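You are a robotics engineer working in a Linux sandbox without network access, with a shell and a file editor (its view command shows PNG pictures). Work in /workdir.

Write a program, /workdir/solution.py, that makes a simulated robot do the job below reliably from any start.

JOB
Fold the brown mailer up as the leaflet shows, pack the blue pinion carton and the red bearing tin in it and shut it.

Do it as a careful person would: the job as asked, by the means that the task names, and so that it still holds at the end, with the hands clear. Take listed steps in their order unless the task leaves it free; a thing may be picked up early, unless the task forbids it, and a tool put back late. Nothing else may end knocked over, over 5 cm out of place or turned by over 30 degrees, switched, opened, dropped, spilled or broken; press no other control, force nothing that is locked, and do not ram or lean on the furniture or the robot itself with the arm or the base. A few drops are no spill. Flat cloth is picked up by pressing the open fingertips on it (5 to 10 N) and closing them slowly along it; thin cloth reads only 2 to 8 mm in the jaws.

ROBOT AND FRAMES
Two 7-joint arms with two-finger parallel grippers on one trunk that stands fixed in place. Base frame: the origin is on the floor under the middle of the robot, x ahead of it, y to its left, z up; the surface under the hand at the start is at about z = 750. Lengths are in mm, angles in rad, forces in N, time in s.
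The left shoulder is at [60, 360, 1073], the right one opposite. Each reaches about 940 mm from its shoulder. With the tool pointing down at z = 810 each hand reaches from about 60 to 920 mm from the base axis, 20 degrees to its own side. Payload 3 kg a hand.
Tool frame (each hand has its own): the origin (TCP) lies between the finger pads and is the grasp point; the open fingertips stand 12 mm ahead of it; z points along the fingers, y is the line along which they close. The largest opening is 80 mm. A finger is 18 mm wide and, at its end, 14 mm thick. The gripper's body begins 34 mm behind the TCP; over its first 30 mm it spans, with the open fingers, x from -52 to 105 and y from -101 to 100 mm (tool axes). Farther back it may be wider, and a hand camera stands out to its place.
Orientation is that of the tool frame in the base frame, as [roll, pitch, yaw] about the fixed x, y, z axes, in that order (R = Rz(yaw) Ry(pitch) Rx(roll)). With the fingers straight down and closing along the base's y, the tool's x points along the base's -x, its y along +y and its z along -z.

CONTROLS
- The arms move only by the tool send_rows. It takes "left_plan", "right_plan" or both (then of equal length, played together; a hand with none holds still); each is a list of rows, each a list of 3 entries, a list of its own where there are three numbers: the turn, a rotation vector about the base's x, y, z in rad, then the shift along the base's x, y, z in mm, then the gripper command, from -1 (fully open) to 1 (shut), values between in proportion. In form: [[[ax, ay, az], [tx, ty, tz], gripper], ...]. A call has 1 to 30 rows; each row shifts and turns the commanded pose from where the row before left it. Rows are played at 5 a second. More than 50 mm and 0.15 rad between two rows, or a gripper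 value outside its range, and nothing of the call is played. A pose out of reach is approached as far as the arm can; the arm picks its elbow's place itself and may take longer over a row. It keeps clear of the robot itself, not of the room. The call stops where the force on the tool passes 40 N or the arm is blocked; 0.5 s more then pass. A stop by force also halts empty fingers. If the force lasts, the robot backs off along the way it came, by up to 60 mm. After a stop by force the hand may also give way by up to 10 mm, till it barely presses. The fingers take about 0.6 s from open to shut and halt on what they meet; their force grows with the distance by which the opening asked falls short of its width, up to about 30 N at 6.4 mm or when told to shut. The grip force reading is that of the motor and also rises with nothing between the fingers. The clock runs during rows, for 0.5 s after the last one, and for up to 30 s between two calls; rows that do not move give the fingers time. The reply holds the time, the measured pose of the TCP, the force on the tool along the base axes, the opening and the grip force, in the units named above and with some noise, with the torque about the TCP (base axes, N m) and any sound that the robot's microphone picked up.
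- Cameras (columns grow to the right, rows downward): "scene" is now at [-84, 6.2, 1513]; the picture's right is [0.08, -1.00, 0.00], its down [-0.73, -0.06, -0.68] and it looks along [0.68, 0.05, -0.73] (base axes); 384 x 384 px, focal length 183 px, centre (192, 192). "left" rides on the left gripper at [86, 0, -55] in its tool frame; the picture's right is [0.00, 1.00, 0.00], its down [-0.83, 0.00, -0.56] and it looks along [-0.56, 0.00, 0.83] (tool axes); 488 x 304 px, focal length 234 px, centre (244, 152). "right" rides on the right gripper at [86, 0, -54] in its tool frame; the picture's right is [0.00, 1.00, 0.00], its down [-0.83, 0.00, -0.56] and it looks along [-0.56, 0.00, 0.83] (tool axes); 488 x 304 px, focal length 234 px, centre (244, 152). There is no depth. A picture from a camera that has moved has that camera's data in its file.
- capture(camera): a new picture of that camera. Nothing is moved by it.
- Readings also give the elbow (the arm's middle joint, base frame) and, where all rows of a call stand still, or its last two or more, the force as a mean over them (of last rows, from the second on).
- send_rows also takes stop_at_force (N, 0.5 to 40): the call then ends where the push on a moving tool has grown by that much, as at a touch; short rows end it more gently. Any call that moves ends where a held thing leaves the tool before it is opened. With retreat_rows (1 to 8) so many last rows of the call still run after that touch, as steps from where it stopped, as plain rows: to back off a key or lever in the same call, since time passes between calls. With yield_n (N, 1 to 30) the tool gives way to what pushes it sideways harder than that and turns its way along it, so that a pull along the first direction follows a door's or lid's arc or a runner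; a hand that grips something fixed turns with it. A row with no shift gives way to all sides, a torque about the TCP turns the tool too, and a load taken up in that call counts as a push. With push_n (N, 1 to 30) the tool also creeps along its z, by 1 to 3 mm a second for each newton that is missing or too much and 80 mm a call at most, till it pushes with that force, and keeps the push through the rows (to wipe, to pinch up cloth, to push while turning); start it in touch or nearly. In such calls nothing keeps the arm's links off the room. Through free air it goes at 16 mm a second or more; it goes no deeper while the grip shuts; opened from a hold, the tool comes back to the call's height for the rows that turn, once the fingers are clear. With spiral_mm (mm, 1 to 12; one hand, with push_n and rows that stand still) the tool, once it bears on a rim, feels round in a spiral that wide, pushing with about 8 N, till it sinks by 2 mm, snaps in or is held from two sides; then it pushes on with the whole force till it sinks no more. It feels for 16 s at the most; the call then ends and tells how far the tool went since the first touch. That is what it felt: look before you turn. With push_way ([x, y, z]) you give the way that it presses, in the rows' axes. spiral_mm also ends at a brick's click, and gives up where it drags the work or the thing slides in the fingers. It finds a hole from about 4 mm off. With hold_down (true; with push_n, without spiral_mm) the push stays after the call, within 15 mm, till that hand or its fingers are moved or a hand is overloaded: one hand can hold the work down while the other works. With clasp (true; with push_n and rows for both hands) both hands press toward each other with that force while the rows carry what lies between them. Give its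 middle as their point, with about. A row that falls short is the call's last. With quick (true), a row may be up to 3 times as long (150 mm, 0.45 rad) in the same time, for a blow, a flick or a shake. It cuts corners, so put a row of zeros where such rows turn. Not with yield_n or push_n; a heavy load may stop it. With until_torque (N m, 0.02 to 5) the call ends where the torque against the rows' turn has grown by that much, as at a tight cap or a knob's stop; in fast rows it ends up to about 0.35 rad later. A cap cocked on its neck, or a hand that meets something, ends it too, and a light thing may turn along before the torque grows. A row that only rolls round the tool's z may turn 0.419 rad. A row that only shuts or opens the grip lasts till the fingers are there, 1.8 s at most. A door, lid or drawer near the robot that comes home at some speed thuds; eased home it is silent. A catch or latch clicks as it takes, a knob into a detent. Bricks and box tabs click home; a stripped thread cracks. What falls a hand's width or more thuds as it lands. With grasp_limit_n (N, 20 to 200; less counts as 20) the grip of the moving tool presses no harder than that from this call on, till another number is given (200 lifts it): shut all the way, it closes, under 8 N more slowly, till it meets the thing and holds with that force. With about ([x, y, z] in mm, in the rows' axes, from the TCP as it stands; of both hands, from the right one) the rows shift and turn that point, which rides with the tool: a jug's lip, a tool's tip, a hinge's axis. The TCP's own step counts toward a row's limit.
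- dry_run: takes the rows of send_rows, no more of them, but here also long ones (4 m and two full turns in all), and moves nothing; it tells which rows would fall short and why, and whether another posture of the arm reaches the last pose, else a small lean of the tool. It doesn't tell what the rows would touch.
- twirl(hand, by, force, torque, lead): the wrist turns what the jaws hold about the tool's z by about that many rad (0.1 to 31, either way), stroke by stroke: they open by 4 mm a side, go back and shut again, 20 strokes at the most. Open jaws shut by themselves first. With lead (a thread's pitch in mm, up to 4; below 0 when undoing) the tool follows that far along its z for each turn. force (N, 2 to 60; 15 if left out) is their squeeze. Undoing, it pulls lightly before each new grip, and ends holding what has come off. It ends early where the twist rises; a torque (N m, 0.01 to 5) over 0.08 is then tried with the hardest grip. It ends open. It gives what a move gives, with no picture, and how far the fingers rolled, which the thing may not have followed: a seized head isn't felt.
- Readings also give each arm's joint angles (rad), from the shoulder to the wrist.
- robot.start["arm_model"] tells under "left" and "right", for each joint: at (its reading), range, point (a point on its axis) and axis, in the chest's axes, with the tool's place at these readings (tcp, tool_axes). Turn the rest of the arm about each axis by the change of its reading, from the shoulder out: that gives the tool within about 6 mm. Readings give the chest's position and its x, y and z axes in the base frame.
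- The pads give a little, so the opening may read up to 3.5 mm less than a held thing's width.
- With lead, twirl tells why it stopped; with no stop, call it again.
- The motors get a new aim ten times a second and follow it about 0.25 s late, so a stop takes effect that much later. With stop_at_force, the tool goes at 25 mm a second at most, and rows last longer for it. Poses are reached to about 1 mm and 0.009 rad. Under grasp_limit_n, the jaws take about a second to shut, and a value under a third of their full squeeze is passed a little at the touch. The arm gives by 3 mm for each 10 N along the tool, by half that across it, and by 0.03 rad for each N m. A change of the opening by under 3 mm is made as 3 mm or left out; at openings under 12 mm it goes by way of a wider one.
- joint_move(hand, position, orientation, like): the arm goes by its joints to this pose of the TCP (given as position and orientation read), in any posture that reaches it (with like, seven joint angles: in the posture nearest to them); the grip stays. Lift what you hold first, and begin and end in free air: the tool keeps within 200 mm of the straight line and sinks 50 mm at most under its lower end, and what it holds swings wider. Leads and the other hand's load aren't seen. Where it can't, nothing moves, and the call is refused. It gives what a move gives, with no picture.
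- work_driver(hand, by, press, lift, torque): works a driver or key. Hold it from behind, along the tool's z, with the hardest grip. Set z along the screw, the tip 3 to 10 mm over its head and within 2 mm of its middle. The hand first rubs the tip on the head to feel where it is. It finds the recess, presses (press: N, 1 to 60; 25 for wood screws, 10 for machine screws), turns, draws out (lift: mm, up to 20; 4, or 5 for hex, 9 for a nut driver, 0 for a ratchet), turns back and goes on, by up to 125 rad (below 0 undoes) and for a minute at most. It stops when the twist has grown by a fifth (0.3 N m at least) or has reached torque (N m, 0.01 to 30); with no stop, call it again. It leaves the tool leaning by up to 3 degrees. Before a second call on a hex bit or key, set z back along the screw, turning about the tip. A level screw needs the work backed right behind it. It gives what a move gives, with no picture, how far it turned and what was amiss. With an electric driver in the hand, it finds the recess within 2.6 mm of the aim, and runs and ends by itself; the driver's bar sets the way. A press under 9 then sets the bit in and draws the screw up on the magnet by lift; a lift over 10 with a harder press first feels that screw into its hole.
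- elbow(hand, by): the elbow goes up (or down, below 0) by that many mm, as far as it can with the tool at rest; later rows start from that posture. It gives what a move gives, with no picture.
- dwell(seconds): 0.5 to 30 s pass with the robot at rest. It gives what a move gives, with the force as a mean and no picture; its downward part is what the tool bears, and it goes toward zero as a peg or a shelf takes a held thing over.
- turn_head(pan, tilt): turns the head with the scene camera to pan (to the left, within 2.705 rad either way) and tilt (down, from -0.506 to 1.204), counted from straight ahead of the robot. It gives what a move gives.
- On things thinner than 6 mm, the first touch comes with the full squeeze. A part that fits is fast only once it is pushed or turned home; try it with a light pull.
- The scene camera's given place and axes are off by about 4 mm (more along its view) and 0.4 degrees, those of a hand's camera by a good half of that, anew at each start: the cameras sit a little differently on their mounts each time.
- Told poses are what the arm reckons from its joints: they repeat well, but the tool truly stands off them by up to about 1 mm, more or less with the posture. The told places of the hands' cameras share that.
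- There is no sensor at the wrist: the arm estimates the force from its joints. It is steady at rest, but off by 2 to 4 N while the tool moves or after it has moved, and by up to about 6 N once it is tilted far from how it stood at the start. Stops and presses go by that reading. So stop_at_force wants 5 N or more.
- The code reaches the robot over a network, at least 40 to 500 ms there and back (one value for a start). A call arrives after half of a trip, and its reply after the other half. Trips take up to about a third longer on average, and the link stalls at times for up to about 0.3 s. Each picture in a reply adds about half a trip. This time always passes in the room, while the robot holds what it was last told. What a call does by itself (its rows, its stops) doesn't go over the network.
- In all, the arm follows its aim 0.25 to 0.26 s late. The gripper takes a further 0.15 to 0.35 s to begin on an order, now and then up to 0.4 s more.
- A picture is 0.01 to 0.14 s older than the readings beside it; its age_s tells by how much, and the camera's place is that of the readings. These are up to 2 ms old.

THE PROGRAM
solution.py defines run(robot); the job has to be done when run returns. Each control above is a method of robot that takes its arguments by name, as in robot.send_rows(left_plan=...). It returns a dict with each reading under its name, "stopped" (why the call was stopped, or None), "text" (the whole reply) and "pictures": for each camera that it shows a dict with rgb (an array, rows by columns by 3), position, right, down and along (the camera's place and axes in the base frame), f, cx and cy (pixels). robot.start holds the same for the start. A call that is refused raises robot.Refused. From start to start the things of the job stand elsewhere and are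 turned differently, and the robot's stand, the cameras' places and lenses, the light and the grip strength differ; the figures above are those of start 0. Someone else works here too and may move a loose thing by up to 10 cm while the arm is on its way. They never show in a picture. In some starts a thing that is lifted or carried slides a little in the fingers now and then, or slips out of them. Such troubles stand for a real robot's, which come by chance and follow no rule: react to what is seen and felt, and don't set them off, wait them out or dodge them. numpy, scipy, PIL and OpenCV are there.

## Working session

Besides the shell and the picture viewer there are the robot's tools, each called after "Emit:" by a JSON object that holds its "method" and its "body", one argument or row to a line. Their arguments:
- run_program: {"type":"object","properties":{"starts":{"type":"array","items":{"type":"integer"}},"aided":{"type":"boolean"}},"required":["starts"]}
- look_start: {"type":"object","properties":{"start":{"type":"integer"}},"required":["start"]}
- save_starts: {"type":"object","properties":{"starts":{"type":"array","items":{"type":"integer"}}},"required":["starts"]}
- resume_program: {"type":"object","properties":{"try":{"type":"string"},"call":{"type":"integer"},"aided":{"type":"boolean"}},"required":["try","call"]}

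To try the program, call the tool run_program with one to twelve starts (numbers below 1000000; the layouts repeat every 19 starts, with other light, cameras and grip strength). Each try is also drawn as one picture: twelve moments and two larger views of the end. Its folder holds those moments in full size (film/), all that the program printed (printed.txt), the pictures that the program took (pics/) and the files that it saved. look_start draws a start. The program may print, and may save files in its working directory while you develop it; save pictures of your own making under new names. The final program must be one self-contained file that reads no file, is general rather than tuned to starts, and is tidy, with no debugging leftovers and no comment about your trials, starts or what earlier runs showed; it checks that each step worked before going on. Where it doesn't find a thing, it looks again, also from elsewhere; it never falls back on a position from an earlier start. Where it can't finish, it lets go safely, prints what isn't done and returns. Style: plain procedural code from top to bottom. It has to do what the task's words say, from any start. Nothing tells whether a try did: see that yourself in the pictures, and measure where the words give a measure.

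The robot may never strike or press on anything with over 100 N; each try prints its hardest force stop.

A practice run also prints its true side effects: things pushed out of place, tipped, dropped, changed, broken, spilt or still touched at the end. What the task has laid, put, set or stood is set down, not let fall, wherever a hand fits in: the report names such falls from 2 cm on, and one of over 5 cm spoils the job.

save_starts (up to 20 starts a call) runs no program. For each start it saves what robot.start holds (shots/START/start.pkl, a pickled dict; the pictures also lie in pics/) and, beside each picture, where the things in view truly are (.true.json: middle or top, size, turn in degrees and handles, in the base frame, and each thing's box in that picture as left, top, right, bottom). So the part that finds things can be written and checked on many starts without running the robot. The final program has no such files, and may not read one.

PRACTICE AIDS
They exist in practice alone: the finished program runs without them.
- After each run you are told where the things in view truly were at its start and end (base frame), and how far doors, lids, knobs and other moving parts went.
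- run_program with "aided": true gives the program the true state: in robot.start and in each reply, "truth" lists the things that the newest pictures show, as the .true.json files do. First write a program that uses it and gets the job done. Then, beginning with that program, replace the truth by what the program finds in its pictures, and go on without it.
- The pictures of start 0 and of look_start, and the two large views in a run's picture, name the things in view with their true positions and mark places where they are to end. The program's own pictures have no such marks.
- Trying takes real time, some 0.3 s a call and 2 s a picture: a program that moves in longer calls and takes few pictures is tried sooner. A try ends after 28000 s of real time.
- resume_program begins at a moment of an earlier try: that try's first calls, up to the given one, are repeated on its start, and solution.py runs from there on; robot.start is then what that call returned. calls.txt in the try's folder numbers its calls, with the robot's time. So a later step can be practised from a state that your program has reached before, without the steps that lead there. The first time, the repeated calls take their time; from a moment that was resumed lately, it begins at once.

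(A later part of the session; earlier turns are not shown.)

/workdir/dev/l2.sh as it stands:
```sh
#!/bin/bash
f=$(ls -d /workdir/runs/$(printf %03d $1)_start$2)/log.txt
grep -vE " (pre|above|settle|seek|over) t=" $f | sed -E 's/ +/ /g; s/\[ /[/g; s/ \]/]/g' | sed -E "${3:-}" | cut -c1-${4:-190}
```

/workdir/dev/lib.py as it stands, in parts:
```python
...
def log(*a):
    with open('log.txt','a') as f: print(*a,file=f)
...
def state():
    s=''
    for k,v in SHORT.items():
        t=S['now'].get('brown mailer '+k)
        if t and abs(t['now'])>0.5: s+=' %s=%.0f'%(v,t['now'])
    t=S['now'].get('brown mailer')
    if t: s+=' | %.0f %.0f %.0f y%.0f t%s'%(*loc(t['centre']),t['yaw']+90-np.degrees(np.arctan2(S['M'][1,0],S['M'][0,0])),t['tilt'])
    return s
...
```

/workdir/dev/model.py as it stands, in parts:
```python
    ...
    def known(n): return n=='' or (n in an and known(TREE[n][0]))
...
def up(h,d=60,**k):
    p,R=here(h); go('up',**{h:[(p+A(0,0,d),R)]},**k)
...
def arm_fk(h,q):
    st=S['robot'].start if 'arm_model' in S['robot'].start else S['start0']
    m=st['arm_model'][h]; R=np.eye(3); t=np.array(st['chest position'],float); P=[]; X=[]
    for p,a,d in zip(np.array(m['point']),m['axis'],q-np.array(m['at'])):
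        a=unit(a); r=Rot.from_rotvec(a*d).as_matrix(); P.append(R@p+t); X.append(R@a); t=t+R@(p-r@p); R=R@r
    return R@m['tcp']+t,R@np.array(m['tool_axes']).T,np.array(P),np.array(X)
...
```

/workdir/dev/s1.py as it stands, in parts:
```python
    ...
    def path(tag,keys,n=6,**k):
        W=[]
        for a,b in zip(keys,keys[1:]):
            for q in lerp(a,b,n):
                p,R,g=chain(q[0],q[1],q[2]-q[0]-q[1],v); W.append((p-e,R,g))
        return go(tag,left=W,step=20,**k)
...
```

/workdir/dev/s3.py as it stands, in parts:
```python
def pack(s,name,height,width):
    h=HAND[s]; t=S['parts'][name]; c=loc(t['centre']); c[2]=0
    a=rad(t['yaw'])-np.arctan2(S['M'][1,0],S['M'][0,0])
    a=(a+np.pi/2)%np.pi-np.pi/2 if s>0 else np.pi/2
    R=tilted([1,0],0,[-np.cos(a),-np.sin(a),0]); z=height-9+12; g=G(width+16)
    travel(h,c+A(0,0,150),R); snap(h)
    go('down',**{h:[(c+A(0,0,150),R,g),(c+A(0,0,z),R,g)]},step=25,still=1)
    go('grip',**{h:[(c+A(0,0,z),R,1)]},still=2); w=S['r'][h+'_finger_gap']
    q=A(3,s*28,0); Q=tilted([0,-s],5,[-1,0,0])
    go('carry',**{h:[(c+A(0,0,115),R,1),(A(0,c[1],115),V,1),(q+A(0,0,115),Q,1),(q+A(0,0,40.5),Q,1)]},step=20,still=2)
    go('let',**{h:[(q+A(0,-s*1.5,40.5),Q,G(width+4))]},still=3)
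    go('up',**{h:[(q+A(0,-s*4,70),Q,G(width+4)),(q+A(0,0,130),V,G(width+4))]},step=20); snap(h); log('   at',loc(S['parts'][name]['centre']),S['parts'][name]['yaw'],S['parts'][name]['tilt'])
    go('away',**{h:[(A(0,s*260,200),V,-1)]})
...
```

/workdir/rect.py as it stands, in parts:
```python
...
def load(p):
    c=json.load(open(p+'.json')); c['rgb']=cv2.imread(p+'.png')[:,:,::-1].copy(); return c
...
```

View /workdir/m.png

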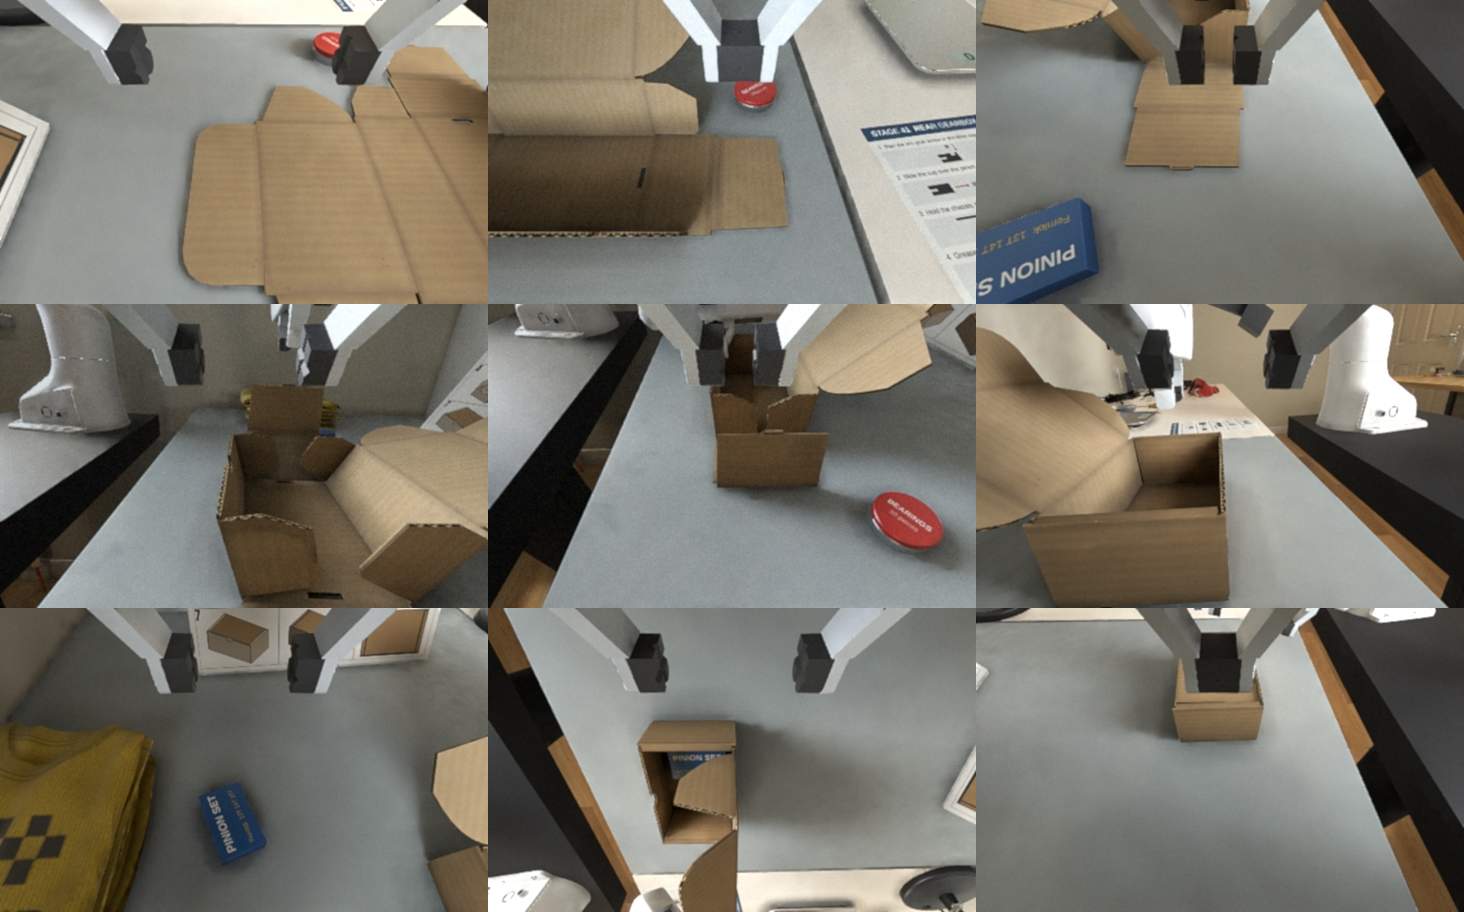

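```bash
cd /workdir; cat dev/e18.py dev/e19.py; dev/l2.sh 37 5 '/^ q /d; s/ (F|[lr](fe|be|O|T|I))=-?[0-9]+//g; s/ e\[[^]]*\]//; s/ t=[0-9]+//; s/\.[0-9]?([] ])/\1/g' 150 | head -3; ls runs/037_start5; python3 dev/lay.py | cut -c1-150
```

```text
def run(robot):
    init(robot); truthframe()
    travel('right',A(-28,-222,150),tilted([0,-1],0,[0,-1,0]))
    travel('left',A(-62,70,150),Rot.from_rotvec([0,-rad(3),0]).as_matrix()@tilted([0,1],35,[0,1,0])); snap('left'); truthframe()
    grip_front(1); raise_side(-1); snap('right'); truthframe()
    p,R,g=inner_pose(-1,0,88,80,back=70); travel('right',p,R)
    lift_outer(-1); snap('right'); truthframe()
    roll2(-1,lambda:let_front(1)); snap('right'); snap('left')

def run(robot):
    init(robot); truthframe(); snap('scene')
    go('away',right=[(A(0,-260,200),V,-1)]); travel('left',A(90,270,200),V); snap('left'); snap('right')
    pack(1,'blue pinion carton',18,48); truthframe()
    pack(-1,'red bearing tin',17,50); truthframe()
    travel('right',A(-62,-70,150),Rot.from_rotvec([0,-rad(3),0]).as_matrix()@tilted([0,-1],35,[0,-1,0]))
    grip_front(-1)
    travel('left',A(90,100,260),tilted([0,1],20,[0,1,0])); snap('left'); truthframe()
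    l,t=take_tuck(1); tuck_path(1,[(l,t),(l,100),(60,55),(108,42),(90,42)]); press_lid(1,90,42); let_front(-1)
    wing(-1); snap('right'); let_tuck(1,90,42); snap('left'); truthframe()
    l,t=take_tuck(-1); tuck_path(-1,[(l,t),(90,45)]); press_lid(-1,90,45)
    wing(1); snap('left'); let_tuck(-1,90,45); snap('right'); truthframe()
    shut(); snap('right'); hold(10)
frame 433 -8 -2 n=12 res 0.5
1 snap scene B=89 Lid=-47 lw=-1 rw=-1 | -0 -0 1 y0 t0
2 away r p[0 -260 200] F[1 0 -0] g79 B=89 Lid=-47 tuck=20 lw=-1 rw=-1 | -0 -0 1 y0 t0
calls.jsonl
calls.txt
film
film.png
log.txt
pics
printed.txt
solution.py
0 [379.0, -49.0] -20.0 carton [514.0, 220.0] 17.0 tin [555.0, -276.0] [([529.0, 411.0, 760.0], [215.0, 244.0, 21.0])]
1 [529.0, 60.0] -6.0 carton [690.0, 264.0] 13.0 tin [605.0, -180.0] [([629.0, 461.0, 760.0], [215.0, 244.0, 21.0])]
2 [555.0, 49.0] 4.0 carton [656.0, 228.0] -6.0 tin [680.0, -260.0] [([629.0, 411.0, 760.0], [215.0, 244.0, 21.0])]
3 [437.0, 77.0] -5.0 carton [540.0, 242.0] 0.0 tin [576.0, -269.0] [([529.0, 411.0, 760.0], [215.0, 244.0, 21.0])]
4 [456.0, 66.0] 9.0 carton [540.0, 242.0] 0.0 tin [564.0, -249.0] [([529.0, 411.0, 760.0], [215.0, 244.0, 21.0])]
5 [434.0, -8.0] -4.0 carton [538.0, 269.0] 21.0 tin [535.0, -203.0] [([531.0, 469.0, 781.0], [215.0, 244.0, 21.0])]
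6 [526.0, -29.0] -18.0 carton [649.0, 218.0] -16.0 tin [718.0, -246.0] [([679.0, 411.0, 760.0], [215.0, 244.0, 21.0])]
7 [375.0, 25.0] 17.0 carton [540.0, 234.0] -2.0 tin [524.0, -238.0] [([529.0, 411.0, 760.0], [215.0, 244.0, 21.0])]
8 [544.0, 1.0] 20.0 carton [703.0, 262.0] 29.0 tin [700.0, -222.0] []
9 [551.0, 0.0] -30.0 carton [690.0, 213.0] -29.0 tin [662.0, -241.0] [([629.0, 411.0, 760.0], [215.0, 244.0, 21.0])]
10 [470.0, 17.0] -37.0 carton [629.0, 260.0] -10.0 tin [590.0, -218.0] [([579.0, 461.0, 760.0], [215.0, 244.0, 21.0])]
11 [567.0, -16.0] 14.0 carton [675.0, 227.0] -23.0 tin [709.0, -241.0] []
12 [439.0, -45.0] 11.0 carton [525.0, 243.0] -1.0 tin [568.0, -238.0] [([531.0, 419.0, 781.0], [215.0, 244.0, 21.0])]
13 [474.0, -69.0] 7.0 carton [568.0, 216.0] -15.0 tin [614.0, -249.0] []
14 [470.0, 34.0] -24.0 carton [681.0, 210.0] 5.0 tin [623.0, -252.0] [([629.0, 411.0, 760.0], [215.0, 244.0, 21.0])]
15 [512.0, 77.0] -18.0 carton [643.0, 332.0] 18.0 tin [667.0, -140.0] [([629.0, 511.0, 760.0], [215.0, 244.0, 21.0])]
16 [558.0, -18.0] -12.0 carton [628.0, 243.0] 1.0 tin [671.0, -253.0] [([629.0, 411.0, 760.0], [215.0, 244.0, 21.0])]
17 [412.0, -20.0] -14.0 carton [569.0, 203.0] 21.0 tin [556.0, -254.0] [([529.0, 411.0, 760.0], [215.0, 244.0, 21.0])]
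18 [423.0, 59.0] 11.0 carton [590.0, 242.0] 0.0 tin [617.0, -259.0] []
```

View /workdir/m.png

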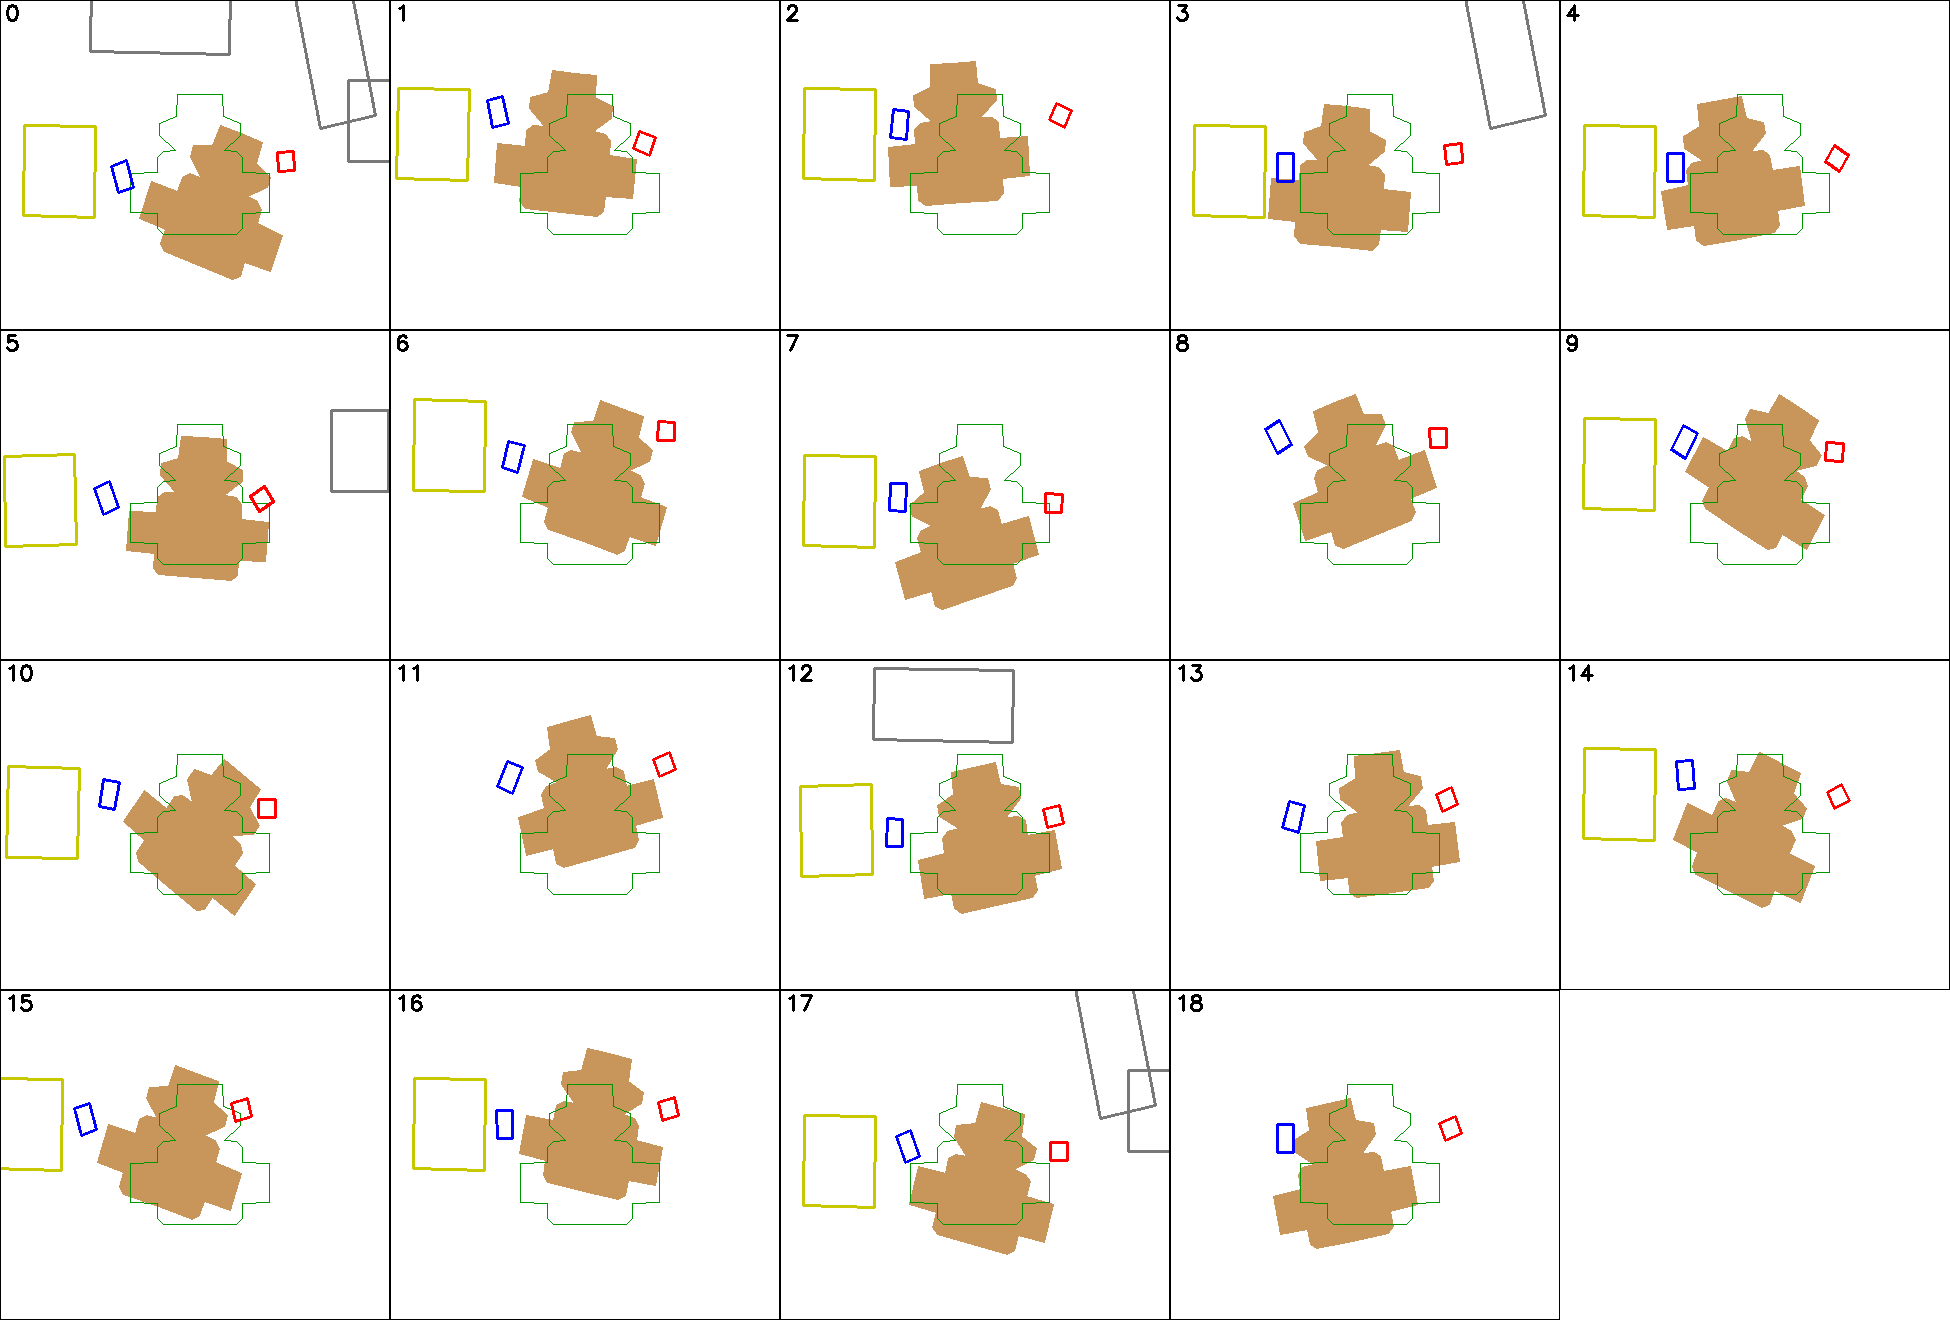

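```bash
mkdir -p /workdir/src; cd /workdir; cat > src/a_head.py <<'EOF'
"""Fold the brown mailer, pack the pinion carton and the bearing tin in it, and shut it.

Lengths are in mm and angles in degrees. Moves are planned in the mailer's frame: its origin is on
the table under the middle of the floor panel, u points to the lid, v to the left and z up.
A side is 1 (left) or -1 (right) and names both a half of the mailer and the hand that works there.
"""
import re
from types import SimpleNamespace

import cv2
import numpy as np
from scipy.spatial.transform import Rotation

TABLE = 750.0
HAND = {1: "left", -1: "right"}
U, V, Z = np.eye(3)

# What the program knows: readings, commanded poses, camera corrections and the state of the things.
now = SimpleNamespace(robot=None, reading={}, aim={}, holding={}, mount={}, grey={}, mailer={}, done=[])


class Stuck(Exception):
    """A step could not be finished."""


# ---------------------------------------------------------------- small geometry

def vec(*parts):
    return np.array(parts, float)


def unit(v):
    return v / np.linalg.norm(v, axis=-1, keepdims=True)


def cos(angle):
    return np.cos(np.radians(angle))


def sin(angle):
    return np.sin(np.radians(angle))


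def turn(axis, angle):
    return cv2.Rodrigues(np.radians(angle) * np.asarray(axis, float))[0]


def way(angle, level=U):
    """The direction that rises by angle from a level one."""
    return cos(angle) * level + sin(angle) * Z


def between(a, b, count):
    """Equal steps from a (left out) to b."""
    return np.linspace(a, b, count + 1)[1:]


def axes(z, x):
    """Tool axes with the fingers along z and the camera's side as near to x as can be."""
    z = unit(z)
    x = unit(x - z * (x @ z))
    return np.stack([x, np.cross(z, x), z], axis=1)


def leaning(towards, angle, camera):
    """Fingers down, with the hand leaning by angle towards a level direction."""
    return axes(-way(90 - angle, towards), camera)


UPRIGHT = axes(-Z, -U)


def frame(state):
    return turn(Z, state["yaw"]), vec(state["x"], state["y"], TABLE + state.get("z", 0))


def to_base(p, R=np.eye(3)):
    M, origin = frame(now.mailer)
    return M @ p + origin, M @ R


def to_mailer(p, R=np.eye(3)):
    M, origin = frame(now.mailer)
    return M.T @ (p - origin), M.T @ R


# ---------------------------------------------------------------- shapes of the things

def slab(outline, height=3.0, parent=None, hinge=(0, 0), out=U, skip=()):
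    """A convex flat part with its bounding planes and points along its rims.

    It turns on its parent about the line through hinge, square to out. Rim points within a
    circle of skip (u, v, radius) are left out: notches and tabs there are not modelled.
    """
    corners = cv2.convexHull(np.float32(outline))[:, 0].astype(float)
    corners = np.c_[corners, np.zeros(len(corners))]
    planes, rims = [(*-Z, 0), (*Z, height)], []
    for a, b in zip(corners, np.roll(corners, -1, axis=0)):
        along = unit(b - a)
        normal = np.cross(along, Z)
        planes.append((*normal, normal @ a))
        count = max(1, round(np.linalg.norm(b - a) / 4))
        for p in between(a, b, count) - (b - a) / count / 2:
            if all(np.hypot(p[0] - u, p[1] - v) > radius for u, v, radius in skip):
                rims += [(p, along, normal, -Z), (p + height * Z, along, normal, Z)]
    return SimpleNamespace(corners=np.vstack([corners, corners + height * Z]), planes=np.array(planes),
                           rims=np.array(rims), parent=parent, hinge=vec(*hinge, 1.5), axis=np.cross(out, Z))


def both_halves(half):
    return half + [(u, -v) for u, v in half]


def mailer_shape():
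    """The panels of the flat blank; each panel's angle is its fold against its parent."""
    shape = {
        "floor": slab(both_halves([(-51.5, 83.2), (51.5, 83.2)])),
        "front": slab(both_halves([(-51.5, 80), (-112, 80)]), 3, "floor", (-51.5, 0), -U, [(-112, 0, 15)]),
        "back": slab(both_halves([(51.5, 80), (112.5, 80)]), 3, "floor", (51.5, 0), U),
        "lid": slab(both_halves([(112.5, 72.5), (212.1, 72.5)]), 3, "back", (112.5, 0), U),
        "tuck": slab(both_halves([(212.1, 68.5)] + [(247 + 20 * sin(a), 48.5 + 20 * cos(a))
                                                    for a in range(0, 91, 18)]), 3, "lid", (212.1, 0), U)}
    ear = [(55, 80), (55, 127.5), (96, 127.5), (110, 104), (110, 80)]
    parts = [("front ear", "front", [(-u, v) for u, v in ear]),
             ("back ear", "back", ear),
             ("outer wall", "floor", [(-53, 83.2), (53, 83.2), (-53, 144.2), (53, 144.2)]),
             ("wall top", "{} outer wall", [(-50, 144.2), (50, 144.2), (-50, 151.1), (50, 151.1)]),
             ("inner wall", "{} wall top", [(-49.5, 151.1), (49.5, 151.1), (-46, 211), (46, 211)]),
             ("wing", "lid", [(115, 72), (123, 90), (138, 109), (157, 124), (188, 124), (207, 72)])]
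    for side, hand in HAND.items():
        for name, parent, outline in parts:
            outline = [(u, side * v) for u, v in outline]
            shape[f"{hand} {name}"] = slab(outline, 3, parent.format(hand), outline[0], side * V,
                                           [(0, side * 211, 12)])
    return shape


MAILER = mailer_shape()
CARTON = {"carton": slab(both_halves([(-37.5, 24), (37.5, 24)]), 18)}
TIN = {"tin": slab([(25 * cos(a), 25 * sin(a)) for a in range(0, 360, 15)], 7)}


def placed(shape, state):
    """Axes and origin in the base frame of each part of a thing."""
    poses = {}
    for name, part in shape.items():
        if part.parent is None:
            poses[name] = frame(state)
        else:
            R, t = poses[part.parent]
            fold = turn(part.axis, state[name])
            poses[name] = R @ fold, R @ (part.hinge - fold @ part.hinge) + t
    return list(poses.values())


def block(xs, ys, zs):
    return np.array([(x, y, z) for x in xs for y in ys for z in zs], float)


def hand_blocks(gap):
    """Corners of convex blocks that enclose a hand, in tool axes."""
    finger = np.vstack([block((-10, 10), (-1, 16), (13,)), block((-12, 12), (-1, 28), (-24, -36))]) + gap / 2 * V
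    return [finger, finger * (1, -1, 1), block((-24, 24), (-104, 104), (-33, -100)),
            block((20, 112), (-17, 17), (-42, -95)), block((-50, 62), (-62, 62), (-100, -270))]
EOF
cat > src/c_see.py <<'EOF'


# ---------------------------------------------------------------- seeing

def camera_of(pic, mount):
    """Axes (right, down, along) and place of a picture's camera, corrected by how it sits on its mount."""
    return pic.axes @ turn(mount[3:6], 1), pic.place + pic.axes @ mount[:3]


def project(pic, points, mount=None):
    R, place = camera_of(pic, now.mount[pic.camera] if mount is None else mount)
    seen = (points - place) @ R
    return seen[..., :2] / np.maximum(seen[..., 2:], 5) * pic.f + pic.centre


def sample(image, pixels):
    """Values of an image at pixels, given as an array of rows by columns by 2."""
    return cv2.remap(image, np.float32(pixels), None, cv2.INTER_LINEAR)


def cover(pic, blocks, mount=None):
    """Mask of the pixels that convex blocks cover."""
    mask = np.zeros(pic.rgb.shape[:2], np.uint8)
    for corners in blocks:
        if ((corners - pic.place) @ pic.axes[:, 2]).min() > 5:
            pixels = np.clip(project(pic, corners, mount), -5000, 5000)
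            cv2.fillConvexPoly(mask, cv2.convexHull(np.int32(pixels * 16)), 1, shift=4)
    return mask


def chroma(rgb):
    """Warmth (red against blue) and greenness of each pixel, whatever its brightness."""
    r, g, b = np.moveaxis(np.log(cv2.GaussianBlur(np.float32(rgb), (0, 0), 0.8) + 4), 2, 0)
    return np.dstack([r - b, 2 * g - r - b])


def develop(camera, shot):
    """A picture with its camera's data, the pixels clear of the hands and maps of the three colours."""
    pic = SimpleNamespace(camera=camera, rgb=np.asarray(shot["rgb"]), place=vec(*shot["position"]), f=shot["f"],
                          axes=np.array([shot["right"], shot["down"], shot["along"]], float).T,
                          centre=vec(shot["cx"], shot["cy"]) - 0.5)
    hands = []
    for side, hand in HAND.items():
        p, R = measured(side)
        hands += [corners @ R.T + p for corners in hand_blocks(now.reading[hand + "_finger_gap"])]
    hidden = cv2.dilate(cover(pic, hands), np.ones((3, 3) if camera == "scene" else (15, 15), np.uint8))
    pic.clear = np.float32(1 - hidden)
    tint = chroma(pic.rgb)
    warm, green = np.moveaxis(tint - table_tint(pic, tint), 2, 0)
    pic.light = np.log(cv2.GaussianBlur(np.float32(pic.rgb).mean(axis=2), (0, 0), 0.7) + 6)
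    pic.colour = {"brown": np.clip(warm / 0.6, 0, 1) * np.clip(3 - np.abs(green - 0.15 * warm) / 0.2, 0, 1),
                  "blue": np.clip(-warm / 0.7, 0, 1),
                  "red": np.clip(-green / 0.8, 0, 1) * np.clip(warm / 0.5, 0, 1)}
    return pic


def table_tint(pic, tint):
    """The colour cast of a camera: the commonest cool tint on the table, around the mailer once that is known."""
    x, y = (now.mailer["x"] + 140, now.mailer["y"]) if now.mailer else (600, 0)
    spots = block(x + np.arange(-200, 170, 6), y + np.arange(-280, 280, 6), (TABLE,))
    pixels = project(pic, spots)[None]
    tints = sample(tint, pixels)[0][sample(pic.clear, pixels)[0] > 0.99]
    if len(tints) > 1500 or pic.camera not in now.grey:
        tints = tints if len(tints) > 100 else tint.reshape(-1, 2)
        cool = tints[np.abs(tints[:, 0] - np.percentile(tints[:, 0], 20)) < 0.15]
        now.grey[pic.camera] = np.median(cool, axis=0)
    return np.float32(now.grey[pic.camera])


def first_hit(shape, poses, place, rays):
    """For each ray from place: how far along it the thing begins, and with which part (-1: none)."""
    nearest, which = np.full(len(rays), np.inf), np.full(len(rays), -1)
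    for index, (part, (R, t)) in enumerate(zip(shape.values(), poses)):
        normals = part.planes[:, :3] @ R.T
        speed = rays @ normals.T + 1e-12
        reach = (part.planes[:, 3] - normals @ (place - t)) / speed
        enter = np.where(speed < 0, reach, 0).max(axis=1)
        hit = (enter < np.where(speed > 0, reach, np.inf).min(axis=1)) & (enter < nearest)
        nearest[hit], which[hit] = enter[hit], index
    return nearest, which


def outline(shape, state, pic, mount=None):
    """The points where the picture should show an edge of the thing.

    Gives for each its part, its place on that part, its pixel, the way out of the part in the
    picture, and whether the background lies beyond it rather than another part.
    """
    mount = now.mount[pic.camera] if mount is None else mount
    place = camera_of(pic, mount)[1]
    poses = placed(shape, state)
    parts = np.concatenate([np.full(len(part.rims), i) for i, part in enumerate(shape.values())])
    own = np.vstack([part.rims[:, 0] for part in shape.values()])
    rims = np.vstack([part.rims @ R.T + np.outer((1, 0, 0, 0), t) for part, (R, t) in zip(shape.values(), poses)])
    points, along, normal, face = np.moveaxis(rims, 1, 0)
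    rays = points - place
    out = unit(np.cross(rays, along))
    out *= np.sign((out * (normal + face)).sum(axis=1))[:, None]
    pixels = project(pic, points, mount)
    keep = (rays * normal).sum(axis=1) * (rays * face).sum(axis=1) < 0
    keep &= sample(pic.clear, pixels[None])[0] > 0.99
    parts, own, points, rays, out, face, pixels = (a[keep] for a in (parts, own, points, rays, out, face, pixels))
    aside = out * np.linalg.norm(rays, axis=1, keepdims=True) / pic.f
    depth = first_hit(shape, poses, place, rays - 0.3 * aside)[0]
    beyond, other = first_hit(shape, poses, place, rays + 1.5 * aside)
    free = (other < 0) & (first_hit(shape, poses, place, rays + 4 * aside)[1] < 0)
    flush = np.abs((np.array([R[:, 2] for R, _ in poses])[other] * face).sum(axis=1)) > 0.9
    keep = (depth > 0.985) & (free | (other >= 0) & (beyond > 0.985) & ~(flush & (beyond < 1.03)))
    across = unit(project(pic, points + out, mount) - pixels)
    return SimpleNamespace(parts=parts[keep], own=own[keep], pixels=pixels[keep], across=across[keep],
                           free=free[keep])


def edge_offsets(pic, colour, line, reach):
    """How far out of each outline point, in pixels, the picture has its edge, and how clear that is (0 to 1)."""
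    if not len(line.pixels):
        return np.zeros(0), np.zeros(0)
    steps = np.arange(-reach - 2, reach + 2.1, 0.5)
    pixels = line.pixels[:, None] + steps[:, None] * line.across[:, None]
    tone, light, clear = (sample(image, pixels) for image in (pic.colour[colour], pic.light, pic.clear))
    strength = np.where(line.free[:, None], (tone[:, :-6] - tone[:, 6:]) / 0.5,
                        np.abs(light[:, 1:-5] - light[:, 5:-1]) / 0.4) * (np.minimum(clear[:, :-6], clear[:, 6:]) > 0.99)
    left, middle, right = strength[:, :-2], strength[:, 1:-1], strength[:, 2:]
    steps = steps[4:-4]
    peaks = np.minimum(middle, 1) * (middle >= left) * (middle > right) * np.exp(-0.7 * (steps / reach) ** 2)
    best = np.arange(len(peaks)), peaks.argmax(axis=1)
    bend = np.maximum(2 * middle[best] - left[best] - right[best], 1e-3)
    offsets = steps[best[1]] + np.clip(0.25 * (right[best] - left[best]) / bend, -0.25, 0.25)
    return offsets, np.clip((np.minimum(middle[best], 1) - 0.2) / 0.8, 0, 1) * (peaks[best] > 0)


def agreement(shape, colour, state, pics):
    """The share of a thing's outline against the background that the pictures bear out, and its length."""
    found = []
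    for pic in pics:
        line = outline(shape, state, pic)
        offsets, clarity = edge_offsets(pic, colour, line, 3)
        found += list(((np.abs(offsets) < 2) & (clarity > 0.15))[line.free])
    return sum(found) / max(len(found), 20), len(found)


def refine(shape, colour, state, pics, spread, calibrate=False, reaches=(14, 10, 7, 5, 3, 3, 2)):
    """Least squares fit of a thing's edges to the pictures.

    spread tells for each entry of state how far it may be off. With calibrate, the place, turn
    and edge bias of each camera are fitted too. Gives the new state.
    """
    names = list(spread)
    cameras = sorted({pic.camera for pic in pics}) if calibrate else []
    scale = np.r_[list(spread.values()), [2.5, 2.5, 2.5, 0.25, 0.25, 0.25, 0.5] * len(cameras)]
    change = np.zeros(len(scale))

    def unpack(change):
        moved = {**state, **{name: state[name] + d for name, d in zip(names, change)}}
        return moved, {**now.mount, **dict(zip(cameras, change[len(names):].reshape(-1, 7)))}

    def shifts(change, lines):
        moved, mounts = unpack(change)
        R, t = map(np.array, zip(*placed(shape, moved)))
        result = []
        for pic, line in zip(pics, lines):
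            points = np.einsum("nij,nj->ni", R[line.parts], line.own) + t[line.parts]
            pixels = project(pic, points, mounts[pic.camera])
            result.append(((pixels - line.pixels) * line.across).sum(axis=1) + mounts[pic.camera][6] * line.free)
        return np.concatenate(result)

    for reach in reaches:
        moved, mounts = unpack(change)
        lines = [outline(shape, moved, pic, mounts[pic.camera]) for pic in pics]
        offsets, clarity = np.hstack([edge_offsets(pic, colour, line, reach) for pic, line in zip(pics, lines)])
        trust = clarity * np.where(np.concatenate([line.free for line in lines]), 1, 0.15 * (reach <= 5))
        base = shifts(change, lines)
        slopes = np.array([(shifts(change + 0.1 * d, lines) - base) / 0.1 for d in np.eye(len(scale))]).T
        step = np.zeros(len(scale))
        for _ in range(5):
            weight = trust / (1 + ((offsets - base - slopes @ step) / (0.3 * reach)) ** 2) / (0.5 + 0.4 * reach) ** 2
            step = np.linalg.solve(slopes.T * weight @ slopes + np.diag(scale ** -2.0),
                                   slopes.T * weight @ (offsets - base) - change / scale ** 2)
        change = change + step
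    moved, now.mount = unpack(change)
    return moved


def search(shape, colour, state, pics, distance, swing):
    """The likeliest places of a thing within a distance and a swing of state, by its colour alone."""
    M, origin = frame(state)
    shifts = np.arange(-distance, distance + 1, 8)
    grid = block(shifts, shifts, (0,))
    yaws = np.arange(-swing, swing + 1, 6)
    scores = np.zeros((len(yaws), len(grid)))
    for pic in pics:
        blank = SimpleNamespace(**{**vars(pic), "f": 30, "clear": np.ones_like(pic.clear)})
        line = outline(shape, state, blank)
    return []
EOF
cat > /tmp/t_rect.py <<'EOF'
import sys,pickle,json,numpy as np,cv2
sys.path.insert(0,'/workdir')
src=open('/workdir/src/a_head.py').read()+'''
def measured(side):
    return vec(*now.reading[HAND[side] + "_position"]), Rotation.from_euler("xyz", now.reading[HAND[side] + "_orientation"]).as_matrix()
'''+open('/workdir/src/c_see.py').read()
exec(src)
from dev.lay import L
acc=np.zeros((1260,1320,3));cnt=np.zeros((1260,1320))
res={}
for n in range(19):
    st=pickle.load(open('/workdir/shots/%d/start.pkl'%n,'rb')); now.reading=st; now.grey={}
    m=L[n]['brown mailer']
    now.mailer={**{k:0 for k in MAILER},'x':m['centre'][0],'y':m['centre'][1],'yaw':m['yaw']+90}
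    for c in('left','right'):
        now.mount={k:np.zeros(7) for k in('left','right','scene')}
        pic=develop(c,st['pictures'][c])
        s=refine(MAILER,'brown',now.mailer,[pic],{'x':1,'y':1,'yaw':.6},True)
        q,k=agreement(MAILER,'brown',s,[pic])
        print(n,c,'%.2f %d'%(q,k),now.mount[c].round(2),np.round(now.grey[c],2),end=' | ' if c=='left' else '\n')
        if k<130 or q<.7: continue
        uu,vv=np.meshgrid(285-np.arange(1260)/3,220-np.arange(1320)/3,indexing='ij')
        M,o=frame(s); P=np.dstack([uu,vv,uu*0+3])@M.T+o; px=project(pic,P)
        w=sample(pic.clear,px)>.99; im=sample(np.float32(pic.rgb),px); br=sample(pic.colour['brown'],px)>.9
        im=im/np.median(im[br&w],axis=0)*[190,150,105]
        d=np.linalg.norm(P-pic.place,axis=2); w=w*(300/d)**6
        acc+=im*w[...,None];cnt+=w
acc+=acc[:,::-1];cnt+=cnt[:,::-1]
im=np.clip(acc/np.maximum(cnt,1e-9)[...,None],0,255).astype(np.uint8)[...,::-1].copy()
cv2.imwrite('/workdir/m2.png',im)
for p in MAILER.values():
    c=p.corners[:len(p.corners)//2]
    if c[:,1].mean()>-1: cv2.polylines(im,[np.int32(np.c_[(220-c[:,1])*3,(285-c[:,0])*3]*8)],True,(255,0,0),1,shift=3)
cv2.imwrite('/workdir/m.png',im)
EOF
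time python3 /tmp/t_rect.py
```

```text
0 left 0.97 68 [-1.46 -0.21 -0.07  0.04 -0.   -0.08  0.14] [0.21 0.02] | 0 right 1.00 109 [ 0.77 -0.66  0.3  -0.04  0.01  0.03 -0.22] [ 0.01 -0.01]
1 left 0.99 179 [ 1.31  0.02  1.61  0.15  0.19 -0.08 -0.38] [0.15 0.06] | 1 right 1.00 213 [-1.49  1.6   0.23 -0.01  0.04 -0.01 -0.03] [0.01 0.03]
2 left 1.00 200 [ 2.05  0.08  0.7   0.01  0.06 -0.01 -0.03] [-0.02 -0.02] | 2 right 1.00 158 [-3.1   1.04  1.5   0.06 -0.14 -0.03 -0.29] [-0.04 -0.01]
3 left 0.99 150 [-0.57  2.54  1.04 -0.13 -0.06 -0.15 -0.17] [0.13 0.01] | 3 right 1.00 64 [-0.12  2.37  1.45 -0.09 -0.11  0.1  -0.04] [0.11 0.03]
4 left 0.98 185 [ 1.18  0.13 -1.2  -0.02 -0.04 -0.1  -0.15] [-0.    0.04] | 4 right 1.00 205 [-0.31  1.76 -3.35 -0.05  0.21  0.08 -0.11] [0.02 0.01]
5 left 0.99 166 [-0.04  0.96 -0.8   0.05 -0.1  -0.06 -0.24] [0.   0.05] | 5 right 0.97 104 [-0.56  0.41  1.7  -0.   -0.03  0.03  0.11] [-0.08  0.05]
6 left 0.99 142 [-1.1   1.57  1.33  0.06  0.19 -0.01 -0.05] [-0.01  0.03] | 6 right 0.99 237 [-0.2   0.1   3.69  0.06 -0.03  0.13  0.07] [-0.05  0.02]
7 left 1.00 174 [ 0.63  0.66  1.17 -0.09 -0.04 -0.11 -0.19] [-0.01  0.04] | 7 right 1.00 128 [ 0.15  1.31 -1.62  0.02  0.19  0.07 -0.5 ] [-0.06  0.01]
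8 left 0.97 259 [ 1.21 -0.16 -2.35 -0.07 -0.02 -0.05 -0.19] [-0.1  0. ] | 8 right 1.00 277 [ 0.85  2.51  3.68 -0.12 -0.24 -0.05 -0.  ] [-0.09 -0.  ]
9 left 1.00 228 [ 0.55  0.89 -0.95  0.13 -0.08  0.04 -0.32] [0.16 0.06] | 9 right 0.99 199 [-3.25 -0.74  0.87 -0.01 -0.11  0.04 -0.26] [-0.02  0.03]
10 left 0.97 116 [-2.05  0.55 -0.12  0.03 -0.02 -0.07 -0.  ] [-0.01  0.  ] | 10 right 0.99 175 [ 0.35 -0.7  -0.13 -0.02  0.03  0.12 -0.03] [-0.02 -0.  ]
11 left 1.00 333 [-0.17  0.45 -1.45 -0.03 -0.4  -0.22 -0.35] [0.05 0.02] | 11 right 1.00 167 [-2.09 -1.08  0.17 -0.04 -0.03  0.07 -0.54] [-0.08  0.04]
12 left 0.99 173 [-0.06  1.1  -0.11 -0.06 -0.11 -0.1  -0.24] [-0.04  0.06] | 12 right 1.00 230 [-0.78  1.44 -0.98  0.02 -0.03  0.05  0.04] [-0.02  0.02]
13 left 1.00 210 [ 4.04  3.42  0.27 -0.23  0.09 -0.12 -0.18] [0.08 0.01] | 13 right 1.00 206 [ 0.27  1.31  0.37 -0.03 -0.01  0.09  0.  ] [-0.06  0.04]
14 left 1.00 206 [-0.45  0.12 -0.96  0.12 -0.02 -0.06 -0.38] [0.25 0.06] | 14 right 1.00 140 [ 1.28  0.23 -0.11 -0.06  0.11  0.12 -0.42] [0.16 0.02]
15 left 0.99 146 [ 2.24  1.83 -0.42 -0.02  0.18  0.07 -0.26] [-0.14 -0.01] | 15 right 0.99 180 [-2.19  0.64  0.62 -0.09  0.02  0.09 -0.19] [-0.17  0.  ]
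16 left 1.00 196 [-0.66  0.88 -1.8   0.15 -0.07 -0.08 -0.37] [0.25 0.08] | 16 right 1.00 240 [ 0.4   1.47 -1.53 -0.22  0.05  0.01 -0.24] [0.1  0.01]
17 left 0.98 98 [-3.05  0.89 -0.6   0.04 -0.04 -0.17  0.34] [0.12 0.03] | 17 right 0.99 111 [-1.22  1.75  1.21 -0.13 -0.05  0.1  -0.35] [0.02 0.02]
18 left 0.99 247 [-1.1  -0.65  0.64  0.06 -0.07 -0.08  0.23] [-0.05  0.03] | 18 right 1.00 221 [-1.21 -0.55 -2.95  0.13  0.04 -0.04 -0.06] [-0.07  0.04]
numpy/_core/fromnumeric.py:3860: RuntimeWarning: Mean of empty slice.
  return _methods._mean(a, axis=axis, dtype=dtype,
numpy/_core/_methods.py:136: RuntimeWarning: invalid value encountered in divide
  ret = um.true_divide(
/tmp/t_rect.py:29: RuntimeWarning: invalid value encountered in cast
  im=np.clip(acc/np.maximum(cnt,1e-9)[...,None],0,255).astype(np.uint8)[...,::-1].copy()

real	0m7.804s
user	0m7.499s
sys	0m0.771s
```

View /workdir/m.png

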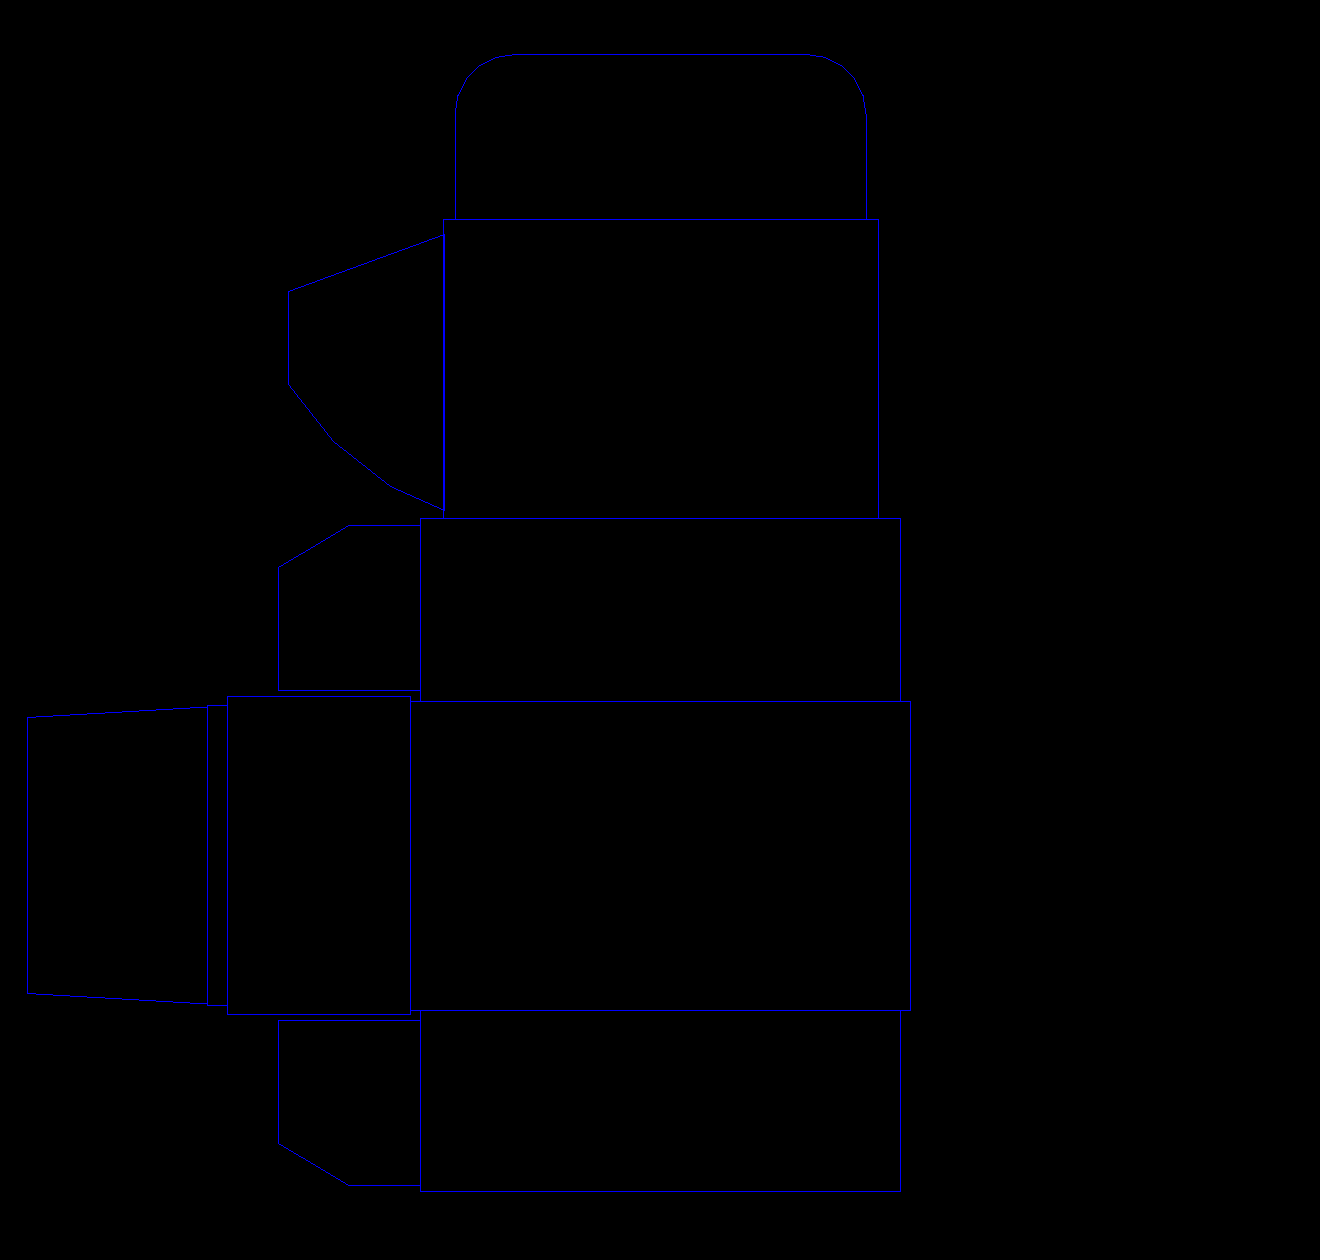

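```bash
cd /workdir; sed -i "s/px)>.9$/px)>.55/; s/^        print(n,c.*$//; s/^        d=np.linalg/        print('%.2f'%np.median(sample(pic.colour['brown'],px)[br\&w]),end=' '); d=np.linalg/" /tmp/t_rect.py; echo "cv2.imwrite('/workdir/m.png',im[:,:760])" >> /tmp/t_rect.py; python3 /tmp/t_rect.py
```

```text
0.67 0.83 0.73 0.78 0.76 0.66 0.83 0.71 0.68 0.79 0.66 0.70 0.77 0.65 0.83 0.74 0.71 0.81 0.64 0.75 0.66 0.72 0.67 0.75 0.74 0.77 0.68 0.88 0.80 0.84 
```

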